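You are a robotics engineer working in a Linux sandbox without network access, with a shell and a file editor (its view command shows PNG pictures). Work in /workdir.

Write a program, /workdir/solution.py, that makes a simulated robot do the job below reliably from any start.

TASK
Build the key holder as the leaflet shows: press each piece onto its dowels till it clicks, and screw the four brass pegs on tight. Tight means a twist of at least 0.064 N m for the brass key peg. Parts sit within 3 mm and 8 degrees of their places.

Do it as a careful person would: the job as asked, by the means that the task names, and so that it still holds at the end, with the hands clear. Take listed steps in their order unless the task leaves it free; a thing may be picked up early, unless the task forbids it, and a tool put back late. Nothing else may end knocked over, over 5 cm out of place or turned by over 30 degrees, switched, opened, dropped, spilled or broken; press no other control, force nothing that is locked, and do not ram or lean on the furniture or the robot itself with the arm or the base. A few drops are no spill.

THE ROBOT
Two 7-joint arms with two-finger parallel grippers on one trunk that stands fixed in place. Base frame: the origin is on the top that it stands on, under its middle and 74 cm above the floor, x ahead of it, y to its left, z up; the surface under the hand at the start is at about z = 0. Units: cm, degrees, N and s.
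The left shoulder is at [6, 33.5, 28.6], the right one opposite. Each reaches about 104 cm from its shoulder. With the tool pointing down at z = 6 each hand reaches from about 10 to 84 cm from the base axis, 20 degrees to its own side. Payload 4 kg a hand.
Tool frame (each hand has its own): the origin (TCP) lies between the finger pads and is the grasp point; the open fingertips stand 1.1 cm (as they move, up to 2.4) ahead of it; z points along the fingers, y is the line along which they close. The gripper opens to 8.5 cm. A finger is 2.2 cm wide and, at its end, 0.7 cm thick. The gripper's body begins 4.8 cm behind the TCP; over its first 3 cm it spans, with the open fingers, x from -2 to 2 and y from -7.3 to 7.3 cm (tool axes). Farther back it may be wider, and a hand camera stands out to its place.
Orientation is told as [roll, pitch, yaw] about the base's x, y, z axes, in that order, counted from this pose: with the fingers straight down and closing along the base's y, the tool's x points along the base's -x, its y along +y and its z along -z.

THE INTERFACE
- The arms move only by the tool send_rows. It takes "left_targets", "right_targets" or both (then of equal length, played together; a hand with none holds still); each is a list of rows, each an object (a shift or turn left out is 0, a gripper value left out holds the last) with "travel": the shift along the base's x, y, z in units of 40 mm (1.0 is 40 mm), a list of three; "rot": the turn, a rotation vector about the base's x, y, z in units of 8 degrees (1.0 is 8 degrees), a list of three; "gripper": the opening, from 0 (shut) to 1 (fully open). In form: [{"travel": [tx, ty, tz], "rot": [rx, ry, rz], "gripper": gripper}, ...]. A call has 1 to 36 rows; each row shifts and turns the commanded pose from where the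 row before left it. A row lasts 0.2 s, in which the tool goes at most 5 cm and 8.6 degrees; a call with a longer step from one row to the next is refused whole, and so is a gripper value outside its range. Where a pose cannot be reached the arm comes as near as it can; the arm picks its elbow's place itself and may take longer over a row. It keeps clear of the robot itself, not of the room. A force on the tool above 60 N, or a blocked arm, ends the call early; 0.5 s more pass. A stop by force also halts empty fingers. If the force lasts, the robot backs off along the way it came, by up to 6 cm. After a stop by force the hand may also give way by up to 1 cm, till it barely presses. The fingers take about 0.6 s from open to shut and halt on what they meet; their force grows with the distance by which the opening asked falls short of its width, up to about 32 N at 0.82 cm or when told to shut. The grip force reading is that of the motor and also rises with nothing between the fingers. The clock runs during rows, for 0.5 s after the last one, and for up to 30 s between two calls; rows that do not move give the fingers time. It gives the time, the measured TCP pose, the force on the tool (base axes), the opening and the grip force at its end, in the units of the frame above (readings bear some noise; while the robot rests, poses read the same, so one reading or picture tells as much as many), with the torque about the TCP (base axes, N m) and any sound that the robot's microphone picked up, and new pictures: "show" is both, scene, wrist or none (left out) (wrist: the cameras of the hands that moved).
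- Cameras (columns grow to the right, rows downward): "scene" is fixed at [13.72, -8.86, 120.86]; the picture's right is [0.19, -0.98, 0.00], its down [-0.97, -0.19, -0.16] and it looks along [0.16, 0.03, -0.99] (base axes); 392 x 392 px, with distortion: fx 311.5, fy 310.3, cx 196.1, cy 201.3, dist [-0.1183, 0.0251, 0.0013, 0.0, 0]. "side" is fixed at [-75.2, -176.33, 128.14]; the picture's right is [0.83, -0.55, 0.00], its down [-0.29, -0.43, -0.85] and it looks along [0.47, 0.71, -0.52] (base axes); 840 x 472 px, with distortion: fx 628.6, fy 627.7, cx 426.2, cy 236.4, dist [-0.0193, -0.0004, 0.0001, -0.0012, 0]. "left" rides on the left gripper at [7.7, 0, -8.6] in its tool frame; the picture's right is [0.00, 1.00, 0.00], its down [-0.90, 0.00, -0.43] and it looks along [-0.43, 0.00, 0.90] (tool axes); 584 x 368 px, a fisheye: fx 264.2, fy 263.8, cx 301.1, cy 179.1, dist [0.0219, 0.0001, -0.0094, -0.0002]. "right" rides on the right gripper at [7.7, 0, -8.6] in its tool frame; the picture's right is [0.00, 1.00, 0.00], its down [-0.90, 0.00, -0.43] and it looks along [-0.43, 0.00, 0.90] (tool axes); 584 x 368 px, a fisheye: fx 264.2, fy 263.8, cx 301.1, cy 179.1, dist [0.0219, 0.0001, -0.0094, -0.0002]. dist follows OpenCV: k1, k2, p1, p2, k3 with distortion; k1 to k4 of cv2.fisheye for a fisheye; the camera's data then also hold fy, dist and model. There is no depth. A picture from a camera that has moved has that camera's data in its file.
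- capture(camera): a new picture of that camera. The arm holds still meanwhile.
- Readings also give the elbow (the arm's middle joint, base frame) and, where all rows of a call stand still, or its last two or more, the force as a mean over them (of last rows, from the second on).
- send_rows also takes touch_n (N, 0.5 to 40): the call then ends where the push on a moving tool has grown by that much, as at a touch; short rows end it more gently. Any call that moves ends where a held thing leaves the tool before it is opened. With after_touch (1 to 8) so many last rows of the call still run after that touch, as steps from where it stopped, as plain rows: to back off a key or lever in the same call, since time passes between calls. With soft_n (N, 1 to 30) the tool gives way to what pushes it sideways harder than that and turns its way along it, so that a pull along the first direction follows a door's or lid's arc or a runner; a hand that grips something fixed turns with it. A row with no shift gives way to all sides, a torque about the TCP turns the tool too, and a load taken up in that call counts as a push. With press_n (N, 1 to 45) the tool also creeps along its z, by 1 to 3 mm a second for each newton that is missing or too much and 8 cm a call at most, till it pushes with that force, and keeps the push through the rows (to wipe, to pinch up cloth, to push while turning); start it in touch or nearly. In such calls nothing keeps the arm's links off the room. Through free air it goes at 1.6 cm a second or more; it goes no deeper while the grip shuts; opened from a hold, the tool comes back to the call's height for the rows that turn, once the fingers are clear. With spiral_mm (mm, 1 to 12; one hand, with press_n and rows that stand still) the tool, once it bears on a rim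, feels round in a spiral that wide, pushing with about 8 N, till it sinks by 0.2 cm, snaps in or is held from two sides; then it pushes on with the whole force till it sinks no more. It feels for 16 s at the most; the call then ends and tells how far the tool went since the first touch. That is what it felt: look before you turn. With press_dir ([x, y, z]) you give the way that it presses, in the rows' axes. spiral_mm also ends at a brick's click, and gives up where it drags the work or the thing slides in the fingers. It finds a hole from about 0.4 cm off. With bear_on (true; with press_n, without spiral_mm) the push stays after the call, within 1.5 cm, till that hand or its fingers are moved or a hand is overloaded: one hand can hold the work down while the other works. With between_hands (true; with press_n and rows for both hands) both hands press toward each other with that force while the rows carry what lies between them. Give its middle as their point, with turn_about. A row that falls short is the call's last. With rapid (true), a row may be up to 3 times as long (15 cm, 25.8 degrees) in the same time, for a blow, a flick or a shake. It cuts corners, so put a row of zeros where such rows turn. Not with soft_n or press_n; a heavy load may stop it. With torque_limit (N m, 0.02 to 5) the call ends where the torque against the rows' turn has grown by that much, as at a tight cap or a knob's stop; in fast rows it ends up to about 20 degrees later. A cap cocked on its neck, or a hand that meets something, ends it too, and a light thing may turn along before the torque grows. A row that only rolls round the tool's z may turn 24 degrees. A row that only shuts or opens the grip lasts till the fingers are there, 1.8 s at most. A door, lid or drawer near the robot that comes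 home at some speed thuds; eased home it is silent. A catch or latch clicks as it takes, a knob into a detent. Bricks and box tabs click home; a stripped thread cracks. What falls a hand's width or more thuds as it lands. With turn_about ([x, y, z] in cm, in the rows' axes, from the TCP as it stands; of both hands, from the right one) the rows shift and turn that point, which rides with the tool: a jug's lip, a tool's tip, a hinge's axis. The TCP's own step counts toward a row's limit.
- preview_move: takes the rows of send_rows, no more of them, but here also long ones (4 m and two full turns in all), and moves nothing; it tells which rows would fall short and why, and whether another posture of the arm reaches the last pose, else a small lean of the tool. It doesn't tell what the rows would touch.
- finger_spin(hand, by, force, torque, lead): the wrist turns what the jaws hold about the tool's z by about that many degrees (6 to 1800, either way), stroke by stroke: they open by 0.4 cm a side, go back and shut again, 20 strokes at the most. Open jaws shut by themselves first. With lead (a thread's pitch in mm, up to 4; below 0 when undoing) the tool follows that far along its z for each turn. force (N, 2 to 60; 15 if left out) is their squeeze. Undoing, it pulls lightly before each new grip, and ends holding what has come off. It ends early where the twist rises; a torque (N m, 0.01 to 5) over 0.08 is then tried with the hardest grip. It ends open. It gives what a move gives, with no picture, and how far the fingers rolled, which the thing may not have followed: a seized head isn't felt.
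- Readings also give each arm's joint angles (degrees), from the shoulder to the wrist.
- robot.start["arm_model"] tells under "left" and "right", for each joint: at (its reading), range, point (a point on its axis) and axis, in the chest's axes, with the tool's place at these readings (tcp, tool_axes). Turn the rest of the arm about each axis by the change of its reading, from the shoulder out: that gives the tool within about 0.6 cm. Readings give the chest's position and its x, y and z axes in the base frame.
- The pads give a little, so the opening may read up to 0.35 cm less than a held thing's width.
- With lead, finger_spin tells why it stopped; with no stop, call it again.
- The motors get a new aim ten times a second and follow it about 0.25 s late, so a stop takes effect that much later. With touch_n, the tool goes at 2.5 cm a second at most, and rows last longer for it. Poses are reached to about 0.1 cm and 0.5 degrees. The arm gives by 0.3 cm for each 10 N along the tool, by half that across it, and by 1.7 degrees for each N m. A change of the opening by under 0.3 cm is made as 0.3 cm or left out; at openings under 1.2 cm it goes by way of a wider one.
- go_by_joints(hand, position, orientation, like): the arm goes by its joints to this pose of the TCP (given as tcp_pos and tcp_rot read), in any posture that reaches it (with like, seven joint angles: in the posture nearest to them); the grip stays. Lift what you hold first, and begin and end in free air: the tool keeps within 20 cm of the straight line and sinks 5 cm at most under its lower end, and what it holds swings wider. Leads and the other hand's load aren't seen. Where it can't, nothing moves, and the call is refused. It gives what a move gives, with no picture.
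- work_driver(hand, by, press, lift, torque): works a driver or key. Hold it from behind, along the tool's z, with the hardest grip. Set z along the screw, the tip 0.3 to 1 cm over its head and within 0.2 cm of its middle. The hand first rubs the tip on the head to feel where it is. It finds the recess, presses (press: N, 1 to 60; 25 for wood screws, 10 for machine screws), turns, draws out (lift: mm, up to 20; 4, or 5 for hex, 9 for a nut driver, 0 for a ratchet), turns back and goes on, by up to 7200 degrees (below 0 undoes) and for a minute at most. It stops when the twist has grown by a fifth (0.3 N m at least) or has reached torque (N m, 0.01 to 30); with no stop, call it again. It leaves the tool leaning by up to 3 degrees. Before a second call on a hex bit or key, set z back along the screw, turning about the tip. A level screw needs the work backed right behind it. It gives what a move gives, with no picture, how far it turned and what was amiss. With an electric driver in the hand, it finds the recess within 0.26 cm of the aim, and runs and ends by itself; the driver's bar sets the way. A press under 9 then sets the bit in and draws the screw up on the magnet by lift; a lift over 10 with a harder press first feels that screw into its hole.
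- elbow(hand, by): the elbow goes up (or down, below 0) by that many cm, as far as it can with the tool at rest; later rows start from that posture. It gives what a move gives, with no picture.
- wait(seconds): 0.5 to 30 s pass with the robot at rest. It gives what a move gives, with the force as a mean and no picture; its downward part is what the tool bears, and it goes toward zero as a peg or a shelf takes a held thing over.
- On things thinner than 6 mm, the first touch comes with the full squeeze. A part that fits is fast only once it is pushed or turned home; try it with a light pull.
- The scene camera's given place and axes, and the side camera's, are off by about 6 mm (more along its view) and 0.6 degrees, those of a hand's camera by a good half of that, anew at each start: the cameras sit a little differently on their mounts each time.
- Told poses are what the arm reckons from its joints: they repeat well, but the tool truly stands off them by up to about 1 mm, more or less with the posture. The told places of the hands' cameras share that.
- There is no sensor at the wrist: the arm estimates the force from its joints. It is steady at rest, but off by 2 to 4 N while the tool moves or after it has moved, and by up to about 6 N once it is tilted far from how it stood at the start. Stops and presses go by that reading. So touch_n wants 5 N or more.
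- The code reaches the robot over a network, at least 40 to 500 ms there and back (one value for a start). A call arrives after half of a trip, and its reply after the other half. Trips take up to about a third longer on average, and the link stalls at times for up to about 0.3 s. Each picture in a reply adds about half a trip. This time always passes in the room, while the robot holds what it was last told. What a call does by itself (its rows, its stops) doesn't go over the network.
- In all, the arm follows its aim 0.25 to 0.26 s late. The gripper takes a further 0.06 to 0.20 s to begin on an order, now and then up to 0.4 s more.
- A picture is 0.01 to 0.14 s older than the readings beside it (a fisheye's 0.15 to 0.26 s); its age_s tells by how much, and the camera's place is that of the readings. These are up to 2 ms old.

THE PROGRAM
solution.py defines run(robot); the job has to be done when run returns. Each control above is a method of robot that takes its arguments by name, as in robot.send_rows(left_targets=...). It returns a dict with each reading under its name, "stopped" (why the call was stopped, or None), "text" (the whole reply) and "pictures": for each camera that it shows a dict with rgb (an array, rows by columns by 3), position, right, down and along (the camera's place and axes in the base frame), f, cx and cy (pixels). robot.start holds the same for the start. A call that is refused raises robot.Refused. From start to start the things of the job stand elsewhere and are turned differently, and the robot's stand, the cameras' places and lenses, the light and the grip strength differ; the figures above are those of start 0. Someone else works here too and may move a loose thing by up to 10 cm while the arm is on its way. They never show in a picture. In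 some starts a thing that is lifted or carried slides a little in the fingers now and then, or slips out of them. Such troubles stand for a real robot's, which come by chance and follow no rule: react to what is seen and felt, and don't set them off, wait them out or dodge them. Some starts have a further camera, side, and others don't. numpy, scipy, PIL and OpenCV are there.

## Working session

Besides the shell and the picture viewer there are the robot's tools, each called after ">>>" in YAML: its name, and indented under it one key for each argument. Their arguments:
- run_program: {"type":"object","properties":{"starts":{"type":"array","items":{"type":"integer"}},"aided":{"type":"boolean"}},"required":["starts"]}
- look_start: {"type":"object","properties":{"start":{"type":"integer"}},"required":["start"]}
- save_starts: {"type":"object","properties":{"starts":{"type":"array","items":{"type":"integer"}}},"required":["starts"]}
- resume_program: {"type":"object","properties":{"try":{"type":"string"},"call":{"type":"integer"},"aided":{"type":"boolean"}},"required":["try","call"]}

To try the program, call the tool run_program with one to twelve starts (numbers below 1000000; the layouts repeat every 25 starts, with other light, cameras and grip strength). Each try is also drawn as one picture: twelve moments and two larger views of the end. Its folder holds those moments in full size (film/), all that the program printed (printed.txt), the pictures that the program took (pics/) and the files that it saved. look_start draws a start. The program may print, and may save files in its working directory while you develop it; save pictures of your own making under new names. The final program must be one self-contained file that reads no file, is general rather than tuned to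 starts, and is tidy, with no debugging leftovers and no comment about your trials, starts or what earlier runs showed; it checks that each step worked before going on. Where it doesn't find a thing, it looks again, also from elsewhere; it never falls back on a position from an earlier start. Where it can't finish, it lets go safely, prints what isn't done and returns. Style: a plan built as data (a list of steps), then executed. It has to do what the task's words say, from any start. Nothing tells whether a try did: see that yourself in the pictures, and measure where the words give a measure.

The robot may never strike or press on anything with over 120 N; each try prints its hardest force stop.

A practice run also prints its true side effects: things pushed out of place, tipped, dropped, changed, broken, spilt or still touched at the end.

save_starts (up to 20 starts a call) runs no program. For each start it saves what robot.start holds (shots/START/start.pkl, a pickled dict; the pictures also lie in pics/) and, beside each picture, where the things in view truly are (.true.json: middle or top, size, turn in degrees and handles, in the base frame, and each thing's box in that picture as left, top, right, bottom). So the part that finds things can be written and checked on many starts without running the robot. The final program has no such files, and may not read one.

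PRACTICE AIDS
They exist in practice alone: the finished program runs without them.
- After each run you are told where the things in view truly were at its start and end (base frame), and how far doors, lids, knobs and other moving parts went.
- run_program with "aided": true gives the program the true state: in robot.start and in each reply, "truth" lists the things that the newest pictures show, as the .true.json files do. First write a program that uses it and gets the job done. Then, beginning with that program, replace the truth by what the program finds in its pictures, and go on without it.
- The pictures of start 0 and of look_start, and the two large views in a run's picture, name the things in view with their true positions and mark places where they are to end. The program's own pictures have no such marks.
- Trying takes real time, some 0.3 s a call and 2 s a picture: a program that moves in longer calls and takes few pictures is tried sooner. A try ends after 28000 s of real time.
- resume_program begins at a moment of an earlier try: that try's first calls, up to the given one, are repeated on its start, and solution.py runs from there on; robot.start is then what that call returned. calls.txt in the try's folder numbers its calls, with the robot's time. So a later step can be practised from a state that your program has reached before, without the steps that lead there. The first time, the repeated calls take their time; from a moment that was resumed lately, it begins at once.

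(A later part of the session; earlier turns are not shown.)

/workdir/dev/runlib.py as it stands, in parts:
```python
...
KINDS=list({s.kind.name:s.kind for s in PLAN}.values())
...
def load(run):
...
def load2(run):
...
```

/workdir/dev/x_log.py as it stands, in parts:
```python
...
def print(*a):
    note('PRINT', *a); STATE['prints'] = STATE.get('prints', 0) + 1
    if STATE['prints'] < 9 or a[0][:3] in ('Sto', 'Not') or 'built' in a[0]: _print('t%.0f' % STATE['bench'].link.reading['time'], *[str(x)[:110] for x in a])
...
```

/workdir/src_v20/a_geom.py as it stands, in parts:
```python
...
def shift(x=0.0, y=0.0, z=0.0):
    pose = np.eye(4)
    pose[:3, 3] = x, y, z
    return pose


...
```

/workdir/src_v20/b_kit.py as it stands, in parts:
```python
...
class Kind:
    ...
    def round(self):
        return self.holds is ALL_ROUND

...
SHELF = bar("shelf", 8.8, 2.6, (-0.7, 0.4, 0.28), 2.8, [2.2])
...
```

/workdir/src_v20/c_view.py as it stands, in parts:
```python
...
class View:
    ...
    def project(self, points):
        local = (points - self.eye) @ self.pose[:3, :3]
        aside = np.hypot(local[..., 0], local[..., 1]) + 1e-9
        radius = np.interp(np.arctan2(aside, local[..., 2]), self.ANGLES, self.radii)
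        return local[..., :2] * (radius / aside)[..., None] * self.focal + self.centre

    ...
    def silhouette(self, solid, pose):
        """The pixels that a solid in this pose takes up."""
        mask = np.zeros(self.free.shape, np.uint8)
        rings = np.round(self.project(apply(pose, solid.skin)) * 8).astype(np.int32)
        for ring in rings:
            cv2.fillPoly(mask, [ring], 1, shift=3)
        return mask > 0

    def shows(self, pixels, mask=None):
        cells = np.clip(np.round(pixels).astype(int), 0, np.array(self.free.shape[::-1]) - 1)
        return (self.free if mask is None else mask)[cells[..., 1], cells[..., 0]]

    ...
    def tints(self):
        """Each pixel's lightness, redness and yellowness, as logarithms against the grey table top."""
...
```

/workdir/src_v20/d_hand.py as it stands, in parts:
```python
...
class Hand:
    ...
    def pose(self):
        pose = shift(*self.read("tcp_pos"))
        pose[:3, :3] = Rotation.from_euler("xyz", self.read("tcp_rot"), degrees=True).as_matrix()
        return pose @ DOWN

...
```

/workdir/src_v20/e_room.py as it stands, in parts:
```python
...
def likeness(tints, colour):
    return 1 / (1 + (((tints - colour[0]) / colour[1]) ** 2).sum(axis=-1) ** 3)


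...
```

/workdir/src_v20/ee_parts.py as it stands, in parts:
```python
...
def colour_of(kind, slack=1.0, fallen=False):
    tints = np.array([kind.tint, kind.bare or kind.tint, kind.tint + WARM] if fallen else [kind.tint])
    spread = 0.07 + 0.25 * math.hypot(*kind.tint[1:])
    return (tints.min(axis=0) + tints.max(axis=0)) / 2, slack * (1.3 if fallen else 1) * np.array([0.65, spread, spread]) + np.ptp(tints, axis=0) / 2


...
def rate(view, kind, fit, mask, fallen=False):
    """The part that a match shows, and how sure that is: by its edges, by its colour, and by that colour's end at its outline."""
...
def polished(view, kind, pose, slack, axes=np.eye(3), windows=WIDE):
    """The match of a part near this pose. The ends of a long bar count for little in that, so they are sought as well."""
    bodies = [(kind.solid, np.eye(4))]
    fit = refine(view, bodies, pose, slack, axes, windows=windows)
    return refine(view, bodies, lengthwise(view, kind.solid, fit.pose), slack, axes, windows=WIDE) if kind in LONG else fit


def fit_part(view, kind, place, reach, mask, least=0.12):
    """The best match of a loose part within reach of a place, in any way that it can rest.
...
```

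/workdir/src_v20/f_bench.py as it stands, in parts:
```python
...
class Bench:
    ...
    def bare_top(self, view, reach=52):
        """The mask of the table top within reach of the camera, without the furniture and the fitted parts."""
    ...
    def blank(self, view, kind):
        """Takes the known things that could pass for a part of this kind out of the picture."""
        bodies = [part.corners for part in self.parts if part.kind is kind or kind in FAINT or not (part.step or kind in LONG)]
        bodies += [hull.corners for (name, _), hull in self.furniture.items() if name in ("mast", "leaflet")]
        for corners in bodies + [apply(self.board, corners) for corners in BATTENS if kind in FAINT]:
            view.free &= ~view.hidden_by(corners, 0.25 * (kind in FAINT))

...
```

View /workdir/pics/m.png

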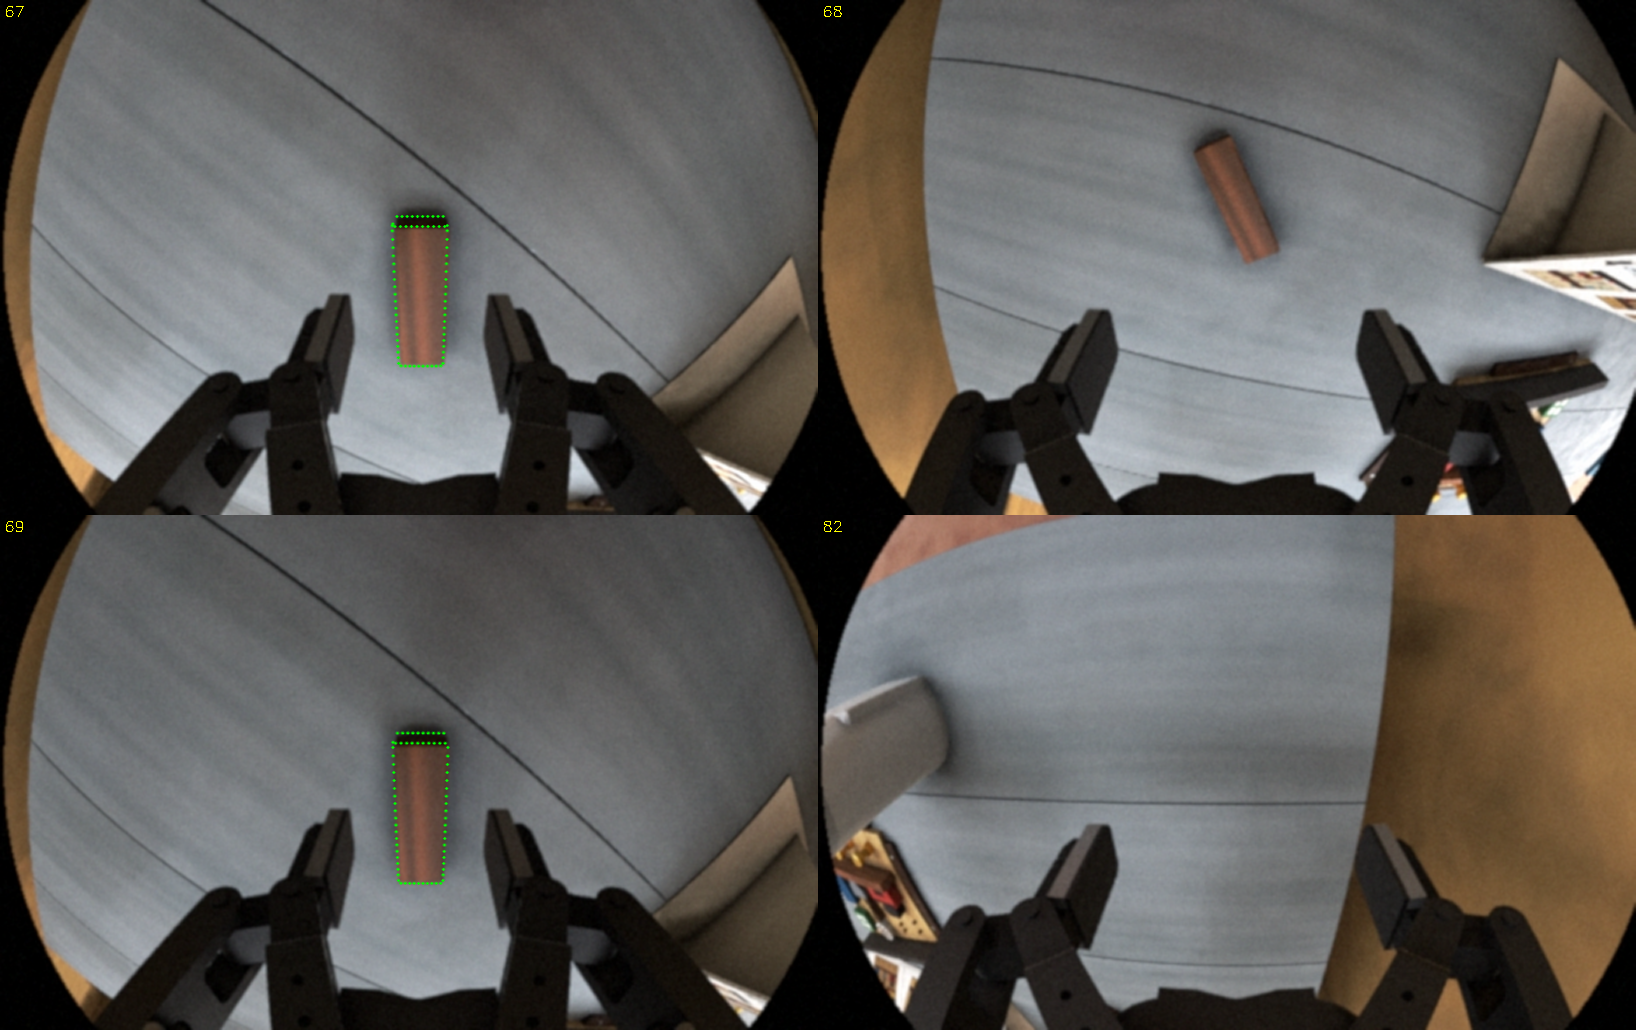

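```bash
cd /workdir/dev; export OMP_NUM_THREADS=1 OPENBLAS_NUM_THREADS=1; cat ../src/c_view.py; cat > t90.py <<'E'
from runlib import *
b,L,view=load2('033_start45')
for i in (67,68,69,71,75):
    v=view(i); P=shift(51.82,46.17,0)
    if i==67: p0=[p for p in b.parts if p.kind is SHELF][0]
    b.parts=[p for p in b.parts if p.kind is not SHELF]; b.blank(v,SHELF); m=b.bare_top(v)
    f=polished(v,SHELF,p0.pose,(0.4,0.4,0,0,0,6))
    ins=v.silhouette(SHELF.solid,f.pose); t=v.tints[ins&v.free].mean(0)
    print(i,f.support,f.seen,t,likeness(t,colour_of(SHELF)),rate(v,SHELF,f,m).score, fit_part(v,SHELF,p0.place,1.5,m).score)
E
python t90.py
```

```text
# ---------------------------------------------------------------------------------------------
# Pictures, and fitting shapes to them
# ---------------------------------------------------------------------------------------------

def sample(image, pixels):
    flat = pixels.reshape(len(pixels), -1, 2).astype(np.float32)
    values = cv2.remap(image, flat[..., 0], flat[..., 1], cv2.INTER_LINEAR, borderMode=cv2.BORDER_REPLICATE)
    return values.reshape(pixels.shape[:-1] + image.shape[2:])


class View:
    """A camera's picture; mount is the correction of the camera's told pose."""
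    DIRECTIONS = 12
    ANGLES = np.linspace(0, 1.5, 600)

    def __init__(self, picture, mount=np.eye(4)):
        left, _, right = np.linalg.svd(np.array([picture[k] for k in ("right", "down", "along")], float).T)
        self.picture = picture
        self.told = shift(*picture["position"])
        self.told[:3, :3] = left @ right
        self.pose = self.told @ mount
        self.focal = np.array([picture["f"], picture["fy"]])
        self.centre = np.array([picture["cx"], picture["cy"]])
        lens = np.array(picture["dist"], float)
        radii, lens = (self.ANGLES, lens[:4]) if picture["model"] == "fisheye" else (np.tan(self.ANGLES), lens[[0, 1, 4]])
        self.radii = np.maximum.accumulate(radii * np.polyval([*lens[::-1], 1.0], radii ** 2))
        self.image = cv2.GaussianBlur(np.asarray(picture["rgb"], np.float32), (0, 0), 0.6)
        self.pixels = np.dstack(np.indices(self.image.shape[:2])[::-1]).astype(np.float32)
        self.free = np.linalg.norm((self.pixels - self.centre) / self.focal, axis=2) < 1.1
        self.free[:3] = self.free[-3:] = self.free[:, :3] = self.free[:, -3:] = False

    @property
    def eye(self):
        return self.pose[:3, 3]

    def from_above(self, point, scale, reach):
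        """What a camera in this place would show round a point if it looked straight down, at this scale."""
        half = math.ceil(reach * scale)
        rows, columns = (np.indices((2 * half + 1,) * 2) - half) / scale
        pixels = self.project(point + np.dstack([columns, -rows, 0 * rows]))
        x, y, z = (self.eye - point) * scale
        image = sample(cv2.GaussianBlur(self.image, (0, 0), 0.2 * self.scale(point) / scale), pixels)
        view = View({"rgb": image, "position": self.eye, "right": (1, 0, 0), "down": (0, -1, 0), "along": -UP,
                     "f": z, "fy": z, "cx": half + x, "cy": half - y, "model": "pinhole", "dist": np.zeros(5)})
        view.free, view.source = self.shows(pixels), pixels
        return view

    def project(self, points):
        local = (points - self.eye) @ self.pose[:3, :3]
        aside = np.hypot(local[..., 0], local[..., 1]) + 1e-9
        radius = np.interp(np.arctan2(aside, local[..., 2]), self.ANGLES, self.radii)
        return local[..., :2] * (radius / aside)[..., None] * self.focal + self.centre

    def rays(self, pixels):
        """The directions of these pixels in the camera's frame."""
        flat = (pixels - self.centre) / self.focal
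        angle = np.interp(np.linalg.norm(flat, axis=-1, keepdims=True), self.radii, self.ANGLES)
        return np.concatenate([unit(flat) * np.sin(angle), np.cos(angle)], axis=-1)

    @cached_property
    def all_rays(self):
        return self.rays(self.pixels).astype(np.float32)

    def on_level(self, pixels, z):
        """Where the rays of these pixels meet the level z."""
        rays = self.rays(pixels) @ self.pose[:3, :3].T
        return self.eye + rays * (z - self.eye[2]) / np.minimum(rays[..., 2:], -0.05)

    def scale(self, point):
        """Pixels to the cm at this point."""
        return self.focal[0] / np.linalg.norm(point - self.eye)

    def hidden_by(self, corners, margin=0.0):
        """The pixels whose rays meet the convex body with these corners, grown by the margin."""
        corners = apply(inverse(self.pose), corners)
        middle = corners.mean(axis=0)
        radius = np.linalg.norm(corners - middle, axis=1).max() + 2 * margin
        pixels = self.all_rays @ middle > (math.sqrt(middle @ middle - radius ** 2) if middle @ middle > radius ** 2 else -math.inf)
        planes = Hull(corners).planes.astype(np.float32)
        slopes = planes[:, :3] @ self.all_rays[pixels].T + 1e-12
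        depths = (margin - planes[:, 3:]) / slopes
        pixels[pixels] = np.where(slopes < 0, depths, 0).max(axis=0) < np.where(slopes > 0, depths, 1e6).min(axis=0)
        return pixels

    def silhouette(self, solid, pose):
        """The pixels that a solid in this pose takes up."""
        mask = np.zeros(self.free.shape, np.uint8)
        rings = np.round(self.project(apply(pose, solid.skin)) * 8).astype(np.int32)
        for ring in rings:
            cv2.fillPoly(mask, [ring], 1, shift=3)
        return mask > 0

    def shows(self, pixels, mask=None):
        cells = np.clip(np.round(pixels).astype(int), 0, np.array(self.free.shape[::-1]) - 1)
        return (self.free if mask is None else mask)[cells[..., 1], cells[..., 0]]

    @cached_property
    def edges(self):
        """For each direction, how clearly an edge with that normal runs through each pixel."""
        logs = np.log(self.image + 25)
        gx, gy = (cv2.Sobel(logs, cv2.CV_32F, *d, scale=1 / 8) for d in ((1, 0), (0, 1)))
        xx, xy, yy = (cv2.GaussianBlur((a * b).mean(axis=2), (0, 0), 0.8) for a, b in ((gx, gx), (gx, gy), (gy, gy)))
        strength = np.sqrt(np.hypot(xx - yy, 2 * xy))
        strength = strength ** 2 / (strength ** 2 + 0.02 ** 2)
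        normal = 0.5 * np.arctan2(2 * xy, xx - yy)
        return np.array([strength * np.cos(normal - k * math.pi / self.DIRECTIONS) ** 8
                         for k in range(self.DIRECTIONS)], np.float32)

    @cached_property
    def tints(self):
        """Each pixel's lightness, redness and yellowness, as logarithms against the grey table top."""
        red, green, blue = np.moveaxis(np.log(self.image + 10), 2, 0)
        tints = np.dstack([(red + green + blue) / 3, red - green, green - blue])
        tone = np.array([math.log(135), 0, 0], np.float32)
        for width in ((0.7, 0.2, 0.2), (0.35, 0.07, 0.07), (0.3, 0.05, 0.05)):
            grey = (np.abs(tints - tone) < width).all(axis=2) & self.free
            if grey.sum() > 500:
                tone = np.median(tints[grey], axis=0)
        return tints - tone


def visible_edges(view, bodies, blockers=(), depth=True):
    """Points, directions and lengths of the edges that the camera sees of (solid, pose) bodies."""
    found = []
    for solid, pose in bodies:
        edges = solid.edges
        sight = unit(apply(inverse(pose), view.eye) - edges[:, :3])
        first, second = (sight * edges[:, 6:9]).sum(axis=1), (sight * edges[:, 9:12]).sum(axis=1)
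        bend = (edges[:, 6:9] * edges[:, 9:12]).sum(axis=1)
        wide = np.minimum(first, second) * view.scale(pose[:3, 3]) > 2.5
        keep = (first * second < 0) | (wide & ((bend < 0.75) | (bend > 0.9999)) & (solid not in (DOWEL, STUD)))
        keep &= np.abs((sight * edges[:, 3:6]).sum(axis=1)) < 0.93
        edges, sight = edges[keep], sight[keep]
        if depth and solid not in (DOWEL, STUD, BOARD):
            start = edges[:, :3] + 0.08 * unit(edges[:, 6:9] + edges[:, 9:12])
            path = start[:, None] + sight[:, None] * np.arange(0.2, 3.5, 0.25)[:, None]
            edges = edges[~solid.contains(path).any(axis=1)]
        found.append(np.c_[apply(pose, edges[:, :3]), edges[:, 3:6] @ pose[:3, :3].T, edges[:, 12]])
    found = np.concatenate(found)
    sight = unit(view.eye - found[:, :3])
    for solid, pose in blockers:
        near = np.linalg.norm(found[:, :3] - pose[:3, 3], axis=1) < np.linalg.norm(solid.size) / 2 + 6
        path = found[near, None, :3] + sight[near, None] * np.arange(0.4, 7, 0.3)[:, None]
        near[near] = solid.contains(apply(inverse(pose), path)).any(axis=1)
        found, sight = found[~near], sight[~near]
    return found[:, :3], found[:, 3:6], found[:, 6]


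def image_normals(view, points, directions):
    pixels = view.project(points)
    along = unit(view.project(points + 0.01 * directions) - pixels)
    return pixels, np.c_[-along[:, 1], along[:, 0]]


def edge_strengths(view, pixels, normals, steps):
    """How clearly edges with these normals run through the pixels, when shifted by these steps down and across."""
    bins = np.round(np.arctan2(normals[:, 1], normals[:, 0]) * View.DIRECTIONS / math.pi).astype(int) % View.DIRECTIONS
    cells = np.round(pixels).astype(int)
    columns = np.clip(cells[:, 0, None] + steps, 0, view.free.shape[1] - 1)
    rows = np.clip(cells[:, 1, None] + steps, 0, view.free.shape[0] - 1)
    return view.edges[bins[:, None, None], rows[:, :, None], columns[:, None, :]]


def lengthwise(view, solid, pose):
    """The pose of a bar, moved along its x to where its long edges run in the picture and only its ends cross them."""
    span, spare = round(solid.size[0] * 10), 50
    stations = (np.arange(span + 2 * spare) + 0.5 - span / 2 - spare) / 10

    def along(y, z, direction):
        pixels, normals = image_normals(view, apply(pose, grid(stations, [y], [z])), direction)
        return edge_strengths(view, pixels, normals, (-1, 0, 1)).max(axis=(1, 2)), view.shows(pixels)

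    eye = apply(inverse(pose), view.eye)
    face = 1 + np.abs(eye[1:]).argmax()
    strengths, shown = along(*(np.eye(3)[face] * np.sign(eye) * solid.size / 2)[1:], pose[:3, 3 - face])
    scores = np.convolve(shown * strengths, np.r_[2, 0, 0, np.full(span - 6, -1), 0, 0, 2], "valid")
    scores -= 0.01 * np.abs(np.arange(-spare, spare + 1))
    points, directions, _ = visible_edges(view, [(solid, pose)], depth=False)
    for y, z in np.unique(np.round(apply(inverse(pose), points[np.abs(directions @ pose[:3, 0]) > 0.99])[:, 1:], 2), axis=0):
        strengths, shown = along(y, z, pose[:3, 0])
        if shown[spare:-spare].any():
            usual = np.median(strengths[spare:-spare][shown[spare:-spare]])
            scores += usual * np.convolve(shown * (np.minimum(strengths, usual) - usual / 2), np.ones(span), "valid")
    return pose @ shift((scores.argmax() - spare) / 10)


def best_shift(view, bodies, reach, weights=1.0):
    """The shift in pixels at which the edges of the bodies match the picture best, and how well."""
    points, directions, lengths = visible_edges(view, bodies, depth=False)
    pixels, normals = image_normals(view, points, directions)
    shown = np.flatnonzero(view.shows(pixels))
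    if len(shown) < max(8, 0.3 * len(points)):
        return np.zeros(2), 0.0
    shown = shown[::max(1, len(shown) // 90)]
    steps = np.arange(-reach, reach + 1)
    values = edge_strengths(view, pixels[shown], normals[shown], steps)
    scores = weights * np.tensordot(lengths[shown] / lengths[shown].sum(), values, 1)
    row, column = np.unravel_index(scores.argmax(), scores.shape)
    return steps[[column, row]].astype(float), float(scores[row, column])


def shifted_in_picture(view, pose, pixels):
    """The pose moved on its level so that its origin moves by these pixels."""
    origin = pose[:3, 3]
    return shift(*(view.on_level(view.project(origin) + pixels, origin[2]) - origin)) @ pose


@dataclass
class Fit:
    pose: np.ndarray
    support: float          # the share of the expected edges that the picture bears out
    seen: float             # the share of them that lies in the picture's free part
    spread: np.ndarray      # covariance of the step for nudged()


def refine(view, bodies, pose, slack, axes=np.eye(3), blockers=(), windows=(2.5, 2.0, 1.5, 1.0, 1.0, 0.8)):
    """Moves a group of bodies, given in the frame pose, onto the picture's edges.

    slack says how far the pose may be off, as a step for nudged() in these axes.
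    """
    slack = np.maximum(np.array(slack, float), 1e-4)
    start, total = pose, np.zeros(6)
    offsets = np.arange(-6, 6.1, 0.5)
    local = None
    for count, window in enumerate(windows):
        if count in (0, 2):
            points, directions, lengths = visible_edges(view, [(s, pose @ p) for s, p in bodies], blockers)
            shown = view.shows(view.project(points))
            if shown.sum() < 8:
                return Fit(pose, 0.0, 0.0, np.diag(slack ** 2))
            seen = lengths[shown].sum() / lengths.sum()
            local, axial, lengths = apply(inverse(pose), points[shown]), directions[shown] @ pose[:3, :3], lengths[shown]
        points = apply(pose, local)
        pixels, normals = image_normals(view, points, axial @ pose[:3, :3].T)
        along = np.c_[normals[:, 1], -normals[:, 0]]
        probes = (pixels[:, None, None] + normals[:, None, None] * offsets[:, None, None]
                  + along[:, None, None] * np.array([-1.0, 0, 1.0])[:, None])
        colours = sample(view.image, probes).mean(axis=2)
        light = (colours + 10) ** 1.6
        slope = np.sqrt(((light[:, 2:] - light[:, :-2]) ** 2).mean(axis=2))
        contrast = np.sqrt(((colours[:, 2:] - colours[:, :-2]) ** 2).mean(axis=2)) / (colours[:, 1:-1].mean(axis=2) + 25)
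        clarity = contrast / (contrast + 0.035)
        peaks = (slope[:, 1:-1] >= slope[:, :-2]) & (slope[:, 1:-1] > slope[:, 2:])
        at = (peaks * clarity[:, 1:-1] ** 2 * np.exp(-0.5 * (offsets[2:-2] / window) ** 2)).argmax(axis=1) + 1
        index = np.arange(len(at))
        before, peak, after = (slope[index, at + k] for k in (-1, 0, 1))
        miss = offsets[at + 1] + np.clip(0.25 * (before - after) / np.minimum(before - 2 * peak + after, -1e-6), -0.3, 0.3)
        clear = clarity[index, at] * peaks[index, at - 1]
        pull = np.stack([((view.project(points + 0.01 * axis) - pixels) * normals).sum(axis=1) / 0.01
                         for axis in axes.T], axis=1)
        jacobian = np.c_[pull, np.cross((points - pose[:3, 3]) @ axes, pull) * math.pi / 180]
        worth = clear ** 2 * np.minimum(1.0, lengths * view.scale(pose[:3, 3]) / 6) / 0.4 ** 2
        step = np.zeros(6)
        for _ in range(4):
            weights = worth / (1 + ((miss - jacobian @ step) / (0.6 * window)) ** 2) ** 2
            information = (jacobian.T * weights) @ jacobian + np.diag(slack ** -2)
            step = np.linalg.solve(information, (jacobian.T * weights) @ miss - total / slack ** 2)
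        total += step
        pose = nudged(start, total, axes)
    sharp = contrast[index, at] - np.percentile(contrast, 40, axis=1)
    agree = np.clip((sharp - 0.008) / 0.02, 0, 1) * np.exp(-0.5 * ((miss - jacobian @ step) / 0.9) ** 2)
    return Fit(pose, float(np.average(agree, weights=lengths)), float(seen), np.linalg.inv(information))
67 0.796210485840961 1.0 [-0.271  0.302  0.159] 0.4362523467164061 0.3473486929283291 0.3509055329748052
68 0.8624010972654965 1.0 [-0.472  0.328  0.19 ] 0.8974114910656569 0.7739286545936878 0.7809689236392305
69 0.8389427759907901 1.0 [-0.271  0.303  0.16 ] 0.44138950325113324 0.3703005351507016 0.379605106346228
71 0.8019888806736345 1.0 [-0.276  0.304  0.159] 0.4473652618647916 0.3587819656152116 0.36297905597526275
75 0.8888035068536263 1.0 [-0.257  0.302  0.16 ] 0.4182933728231436 0.3717806166588414 0.36847130982326587
```

```bash
cd /workdir/dev; export OMP_NUM_THREADS=1 OPENBLAS_NUM_THREADS=1; grep -n "def likeness" -A6 ../src/*.py; cat > t91.py <<'E'
from runlib import *
out=[]
runs=sorted(glob.glob('../runs/027_*')+glob.glob('../runs/03[23]_*'))
for run in runs[int(sys.argv[1])::2]:
    run=os.path.basename(run)
    if 'start47' in run: continue
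    b,L,view=load2(run)
    for i,l in enumerate(L):
        if l[0]!='sight' or not l[2]['state']: continue
        v=view(i); h=v.hand
        loose=[p for p in b.parts if not p.step]
        if not loose: continue
        p=min(loose,key=lambda p:math.dist(p.pose[:2,3],h.pose[:2,3]))
        if p.askew: continue
        b.parts.remove(p); b.blank(v,p.kind); m=b.bare_top(v)
        f=polished(v,p.kind,p.pose,(0.4,0.4,0,0,0,6))
        ins=v.silhouette(p.kind.solid,f.pose)
        if not (ins&v.free).any(): continue
        t=v.tints[ins&v.free].mean(0)
        out.append((run,i,p.kind.name,p.upright,f.support,f.seen,t,float(likeness(t,colour_of(p.kind))),rate(v,p.kind,f,m).score))
pickle.dump(out,open(f'/tmp/t91_{sys.argv[1]}.pkl','wb'))
E
python t91.py 0 & python t91.py 1; wait; cat > t92.py <<'E'
from runlib import *
O=pickle.load(open('/tmp/t91_0.pkl','rb'))+pickle.load(open('/tmp/t91_1.pkl','rb'))
for k in KINDS:
    R=[o for o in O if o[2]==k.name and o[4]>0.5]
    T=np.array([o[6] for o in R]); 
    print(k.name,len(R),k.tint,'tint',np.percentile(T,[0,50,100],axis=0).T.round(2).tolist(),'like',np.percentile([o[7] for o in R],[0,10,50]).round(2),'sup',np.percentile([o[4] for o in R],[0,10,50]).round(2),'score',np.percentile([o[8] for o in R],[0,10,50]).round(2))
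for o in O:
    if o[4]>0.5 and o[7]<0.7: print(o[:4],'%.2f'%o[4],o[6],'%.2f %.2f'%o[7:])
E
python t92.py
```

```text
../src/e_room.py:14:def likeness(tints, colour):
../src/e_room.py-15-    return 1 / (1 + (((tints - colour[0]) / colour[1]) ** 2).sum(axis=-1) ** 3)
../src/e_room.py-16-
../src/e_room.py-17-
../src/e_room.py-18-def along_outline(outline, margin, count):
../src/e_room.py-19-    """Points spread along a convex outline, this far outside of it."""
../src/e_room.py-20-    sides = np.roll(outline, -1, axis=0) - outline
window 36 (-0.3, -0.2, 0.23) tint [[-0.91, -0.25, -0.12], [-0.25, -0.21, -0.18], [0.18, 0.23, 0.32]] like [0.3 1.  1. ] sup [0.51 0.8  0.88] score [0.24 0.74 0.88]
door 36 (-0.7, -0.4, -0.26) tint [[-0.66, -0.55, -0.35], [-0.44, -0.34, -0.31], [-0.26, -0.23, -0.21]] like [0.87 0.96 0.99] sup [0.51 0.63 0.76] score [0.51 0.61 0.73]
brass peg 222 (-0.5, 0.25, 0.61) tint [[-0.72, -0.4, -0.13], [0.15, 0.25, 0.35], [0.45, 0.66, 0.75]] like [0.71 0.97 1.  ] sup [0.5  0.71 0.78] score [0.46 0.7  0.77]
sieve 30 (0.1, 0.09, 0.07) tint [[-0.03, 0.12, 0.2], [0.08, 0.09, 0.1], [0.05, 0.07, 0.09]] like [1. 1. 1.] sup [0.68 0.7  0.81] score [0.68 0.7  0.81]
pestle 32 (-0.85, 0.19, 0.09) tint [[-1.06, -0.71, -0.57], [0.13, 0.18, 0.25], [0.04, 0.08, 0.14]] like [0.84 0.93 1.  ] sup [0.51 0.59 0.66] score [0.5  0.57 0.65]
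pot 39 (-1.1, 0.07, 0.03) tint [[-1.36, -1.02, -0.79], [0.04, 0.06, 0.08], [0.02, 0.04, 0.08]] like [0.93 0.99 1.  ] sup [0.67 0.79 0.86] score [0.61 0.77 0.85]
mortar 34 (-0.35, 0.03, 0.0) tint [[-0.71, -0.36, -0.21], [0.02, 0.03, 0.05], [-0.01, 0.01, 0.04]] like [0.89 0.99 1.  ] sup [0.51 0.61 0.76] score [0.51 0.58 0.74]
stove 41 (-0.75, 0.76, 0.1) tint [[-0.87, -0.71, -0.58], [0.62, 0.67, 0.73], [0.06, 0.08, 0.11]] like [0.97 0.98 1.  ] sup [0.52 0.76 0.84] score [0.5  0.75 0.83]
roof 24 (-0.95, 0.09, 0.06) tint [[-0.91, -0.87, -0.84], [0.07, 0.08, 0.09], [0.05, 0.05, 0.06]] like [1. 1. 1.] sup [0.86 0.87 0.9 ] score [0.8  0.83 0.87]
ledge 28 (-0.68, 0.4, 0.27) tint [[-0.65, -0.45, -0.32], [0.35, 0.37, 0.39], [0.21, 0.23, 0.27]] like [0.95 0.98 0.99] sup [0.63 0.7  0.78] score [0.62 0.69 0.77]
shelf 80 (-0.7, 0.4, 0.28) tint [[-0.83, -0.58, -0.26], [0.3, 0.36, 0.43], [0.15, 0.23, 0.36]] like [0.41 0.84 0.99] sup [0.57 0.67 0.81] score [0.34 0.53 0.78]
water jar 33 (-0.4, 0.58, 0.3) tint [[-0.64, -0.38, -0.29], [0.48, 0.59, 0.67], [0.23, 0.28, 0.33]] like [0.96 1.   1.  ] sup [0.55 0.65 0.72] score [0.55 0.65 0.71]
cheese 38 (-0.15, 0.16, 0.74) tint [[-0.46, -0.14, -0.03], [0.07, 0.16, 0.2], [0.6, 0.71, 0.78]] like [0.93 1.   1.  ] sup [0.68 0.73 0.83] score [0.68 0.73 0.82]
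('027_start27', 85, 'shelf', np.False_) 0.78 [-0.328  0.318  0.153] 0.54 0.42
('032_start37', 23, 'window', np.False_) 0.78 [-0.913 -0.217  0.324] 0.30 0.24
('033_start45', 67, 'shelf', np.False_) 0.80 [-0.271  0.302  0.159] 0.44 0.35
('033_start45', 69, 'shelf', np.False_) 0.84 [-0.272  0.303  0.16 ] 0.44 0.37
('033_start45', 71, 'shelf', np.False_) 0.80 [-0.276  0.303  0.158] 0.44 0.35
('033_start45', 75, 'shelf', np.False_) 0.89 [-0.257  0.301  0.16 ] 0.41 0.37
('033_start45', 103, 'shelf', np.False_) 0.78 [-0.3    0.303  0.152] 0.44 0.34
```

```bash
cd /workdir/dev; export OMP_NUM_THREADS=1 OPENBLAS_NUM_THREADS=1; cat > t93.py <<'E'
from runlib import *
out=[]
runs=sorted(glob.glob('../runs/027_*')+glob.glob('../runs/03[23]_*'))
for run in runs[int(sys.argv[1])::2]:
    run=os.path.basename(run)
    if 'start47' in run: continue
    b,L,view=load2(run)
    idx=[i for i,l in enumerate(L) if l[0]=='survey']
    view(idx[-1]+1); parts=list(b.parts)
    for i in idx:
        v=view(i); m=b.bare_top(v)
        for p in parts:
            if not v.shows(v.project(p.pose[:3,3]),m): continue
            f=polished(v,p.kind,p.pose,(0.4,0.4,0,0,0,6))
            ins=v.silhouette(p.kind.solid,f.pose)
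            if not (ins&v.free).any() or f.seen<0.8: continue
            t=v.tints[ins&v.free].mean(0)
            out.append((run,i,p.kind.name,p.upright,f.support,f.seen,t,float(likeness(t,colour_of(p.kind))),rate(v,p.kind,f,m).score))
pickle.dump(out,open(f'/tmp/t93_{sys.argv[1]}.pkl','wb'))
E
python t93.py 0 & python t93.py 1; wait; sed 's/t91_/t93_/g' t92.py | python - | head -40
```

```text
window 59 (-0.3, -0.2, 0.23) tint [[-0.51, -0.31, -0.08], [-0.26, -0.2, -0.09], [0.09, 0.21, 0.25]] like [0.21 0.99 1.  ] sup [0.5  0.79 0.9 ] score [0.12 0.79 0.9 ]
door 59 (-0.7, -0.4, -0.26) tint [[-0.99, -0.61, -0.46], [-0.43, -0.35, -0.28], [-0.26, -0.23, -0.21]] like [0.87 0.94 1.  ] sup [0.79 0.85 0.92] score [0.72 0.82 0.9 ]
brass peg 225 (-0.5, 0.25, 0.61) tint [[-0.81, -0.48, -0.18], [0.17, 0.24, 0.33], [0.44, 0.56, 0.65]] like [0.81 0.97 1.  ] sup [0.51 0.6  0.69] score [0.48 0.59 0.69]
sieve 49 (0.1, 0.09, 0.07) tint [[-0.07, 0.08, 0.35], [0.05, 0.08, 0.09], [0.02, 0.06, 0.09]] like [0.95 1.   1.  ] sup [0.63 0.67 0.77] score [0.63 0.67 0.77]
pestle 58 (-0.85, 0.19, 0.09) tint [[-1.26, -0.88, -0.5], [0.11, 0.17, 0.25], [0.04, 0.08, 0.14]] like [0.81 0.88 1.  ] sup [0.75 0.78 0.86] score [0.63 0.74 0.84]
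pot 59 (-1.1, 0.07, 0.03) tint [[-1.28, -1.04, -0.81], [0.02, 0.05, 0.09], [0.0, 0.03, 0.06]] like [0.87 0.98 1.  ] sup [0.84 0.87 0.93] score [0.82 0.86 0.93]
mortar 55 (-0.35, 0.03, 0.0) tint [[-0.66, -0.45, -0.17], [0.02, 0.03, 0.04], [-0.01, 0.0, 0.02]] like [0.98 0.99 1.  ] sup [0.53 0.65 0.76] score [0.53 0.65 0.75]
stove 60 (-0.75, 0.76, 0.1) tint [[-1.03, -0.72, -0.51], [0.6, 0.68, 0.78], [0.06, 0.08, 0.13]] like [0.87 0.96 1.  ] sup [0.71 0.77 0.87] score [0.71 0.76 0.86]
roof 60 (-0.95, 0.09, 0.06) tint [[-1.45, -1.15, -0.75], [0.06, 0.09, 0.11], [0.04, 0.07, 0.09]] like [0.71 0.94 1.  ] sup [0.81 0.9  0.93] score [0.66 0.86 0.91]
ledge 48 (-0.68, 0.4, 0.27) tint [[-1.12, -0.76, -0.37], [0.32, 0.36, 0.41], [0.16, 0.24, 0.31]] like [0.71 0.94 0.99] sup [0.69 0.75 0.93] score [0.49 0.74 0.9 ]
shelf 56 (-0.7, 0.4, 0.28) tint [[-0.91, -0.65, -0.42], [0.29, 0.35, 0.4], [0.15, 0.22, 0.31]] like [0.56 0.77 0.99] sup [0.68 0.81 0.94] score [0.53 0.68 0.88]
water jar 56 (-0.4, 0.58, 0.3) tint [[-0.61, -0.44, -0.2], [0.38, 0.52, 0.61], [0.19, 0.26, 0.32]] like [0.56 0.87 1.  ] sup [0.6  0.7  0.82] score [0.48 0.66 0.79]
cheese 60 (-0.15, 0.16, 0.74) tint [[-0.56, -0.21, 0.06], [0.08, 0.14, 0.19], [0.54, 0.64, 0.73]] like [0.78 0.94 0.99] sup [0.5  0.75 0.87] score [0.44 0.72 0.85]
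('032_start35', 10, 'window', np.True_) 0.58 [-0.478 -0.091  0.089] 0.21 0.12
('033_start43', 11, 'shelf', np.False_) 0.97 [-0.45   0.311  0.15 ] 0.64 0.62
('033_start45', 15, 'shelf', np.False_) 0.95 [-0.419  0.292  0.155] 0.56 0.53
('033_start49', 15, 'shelf', np.False_) 0.91 [-0.566  0.299  0.148] 0.67 0.61
('032_start38', 19, 'water jar', np.True_) 0.86 [-0.34   0.384  0.194] 0.56 0.48
('033_start46', 14, 'water jar', np.True_) 0.84 [-0.383  0.395  0.213] 0.68 0.57
('033_start48', 11, 'shelf', np.False_) 0.98 [-0.44   0.298  0.15 ] 0.58 0.57
```

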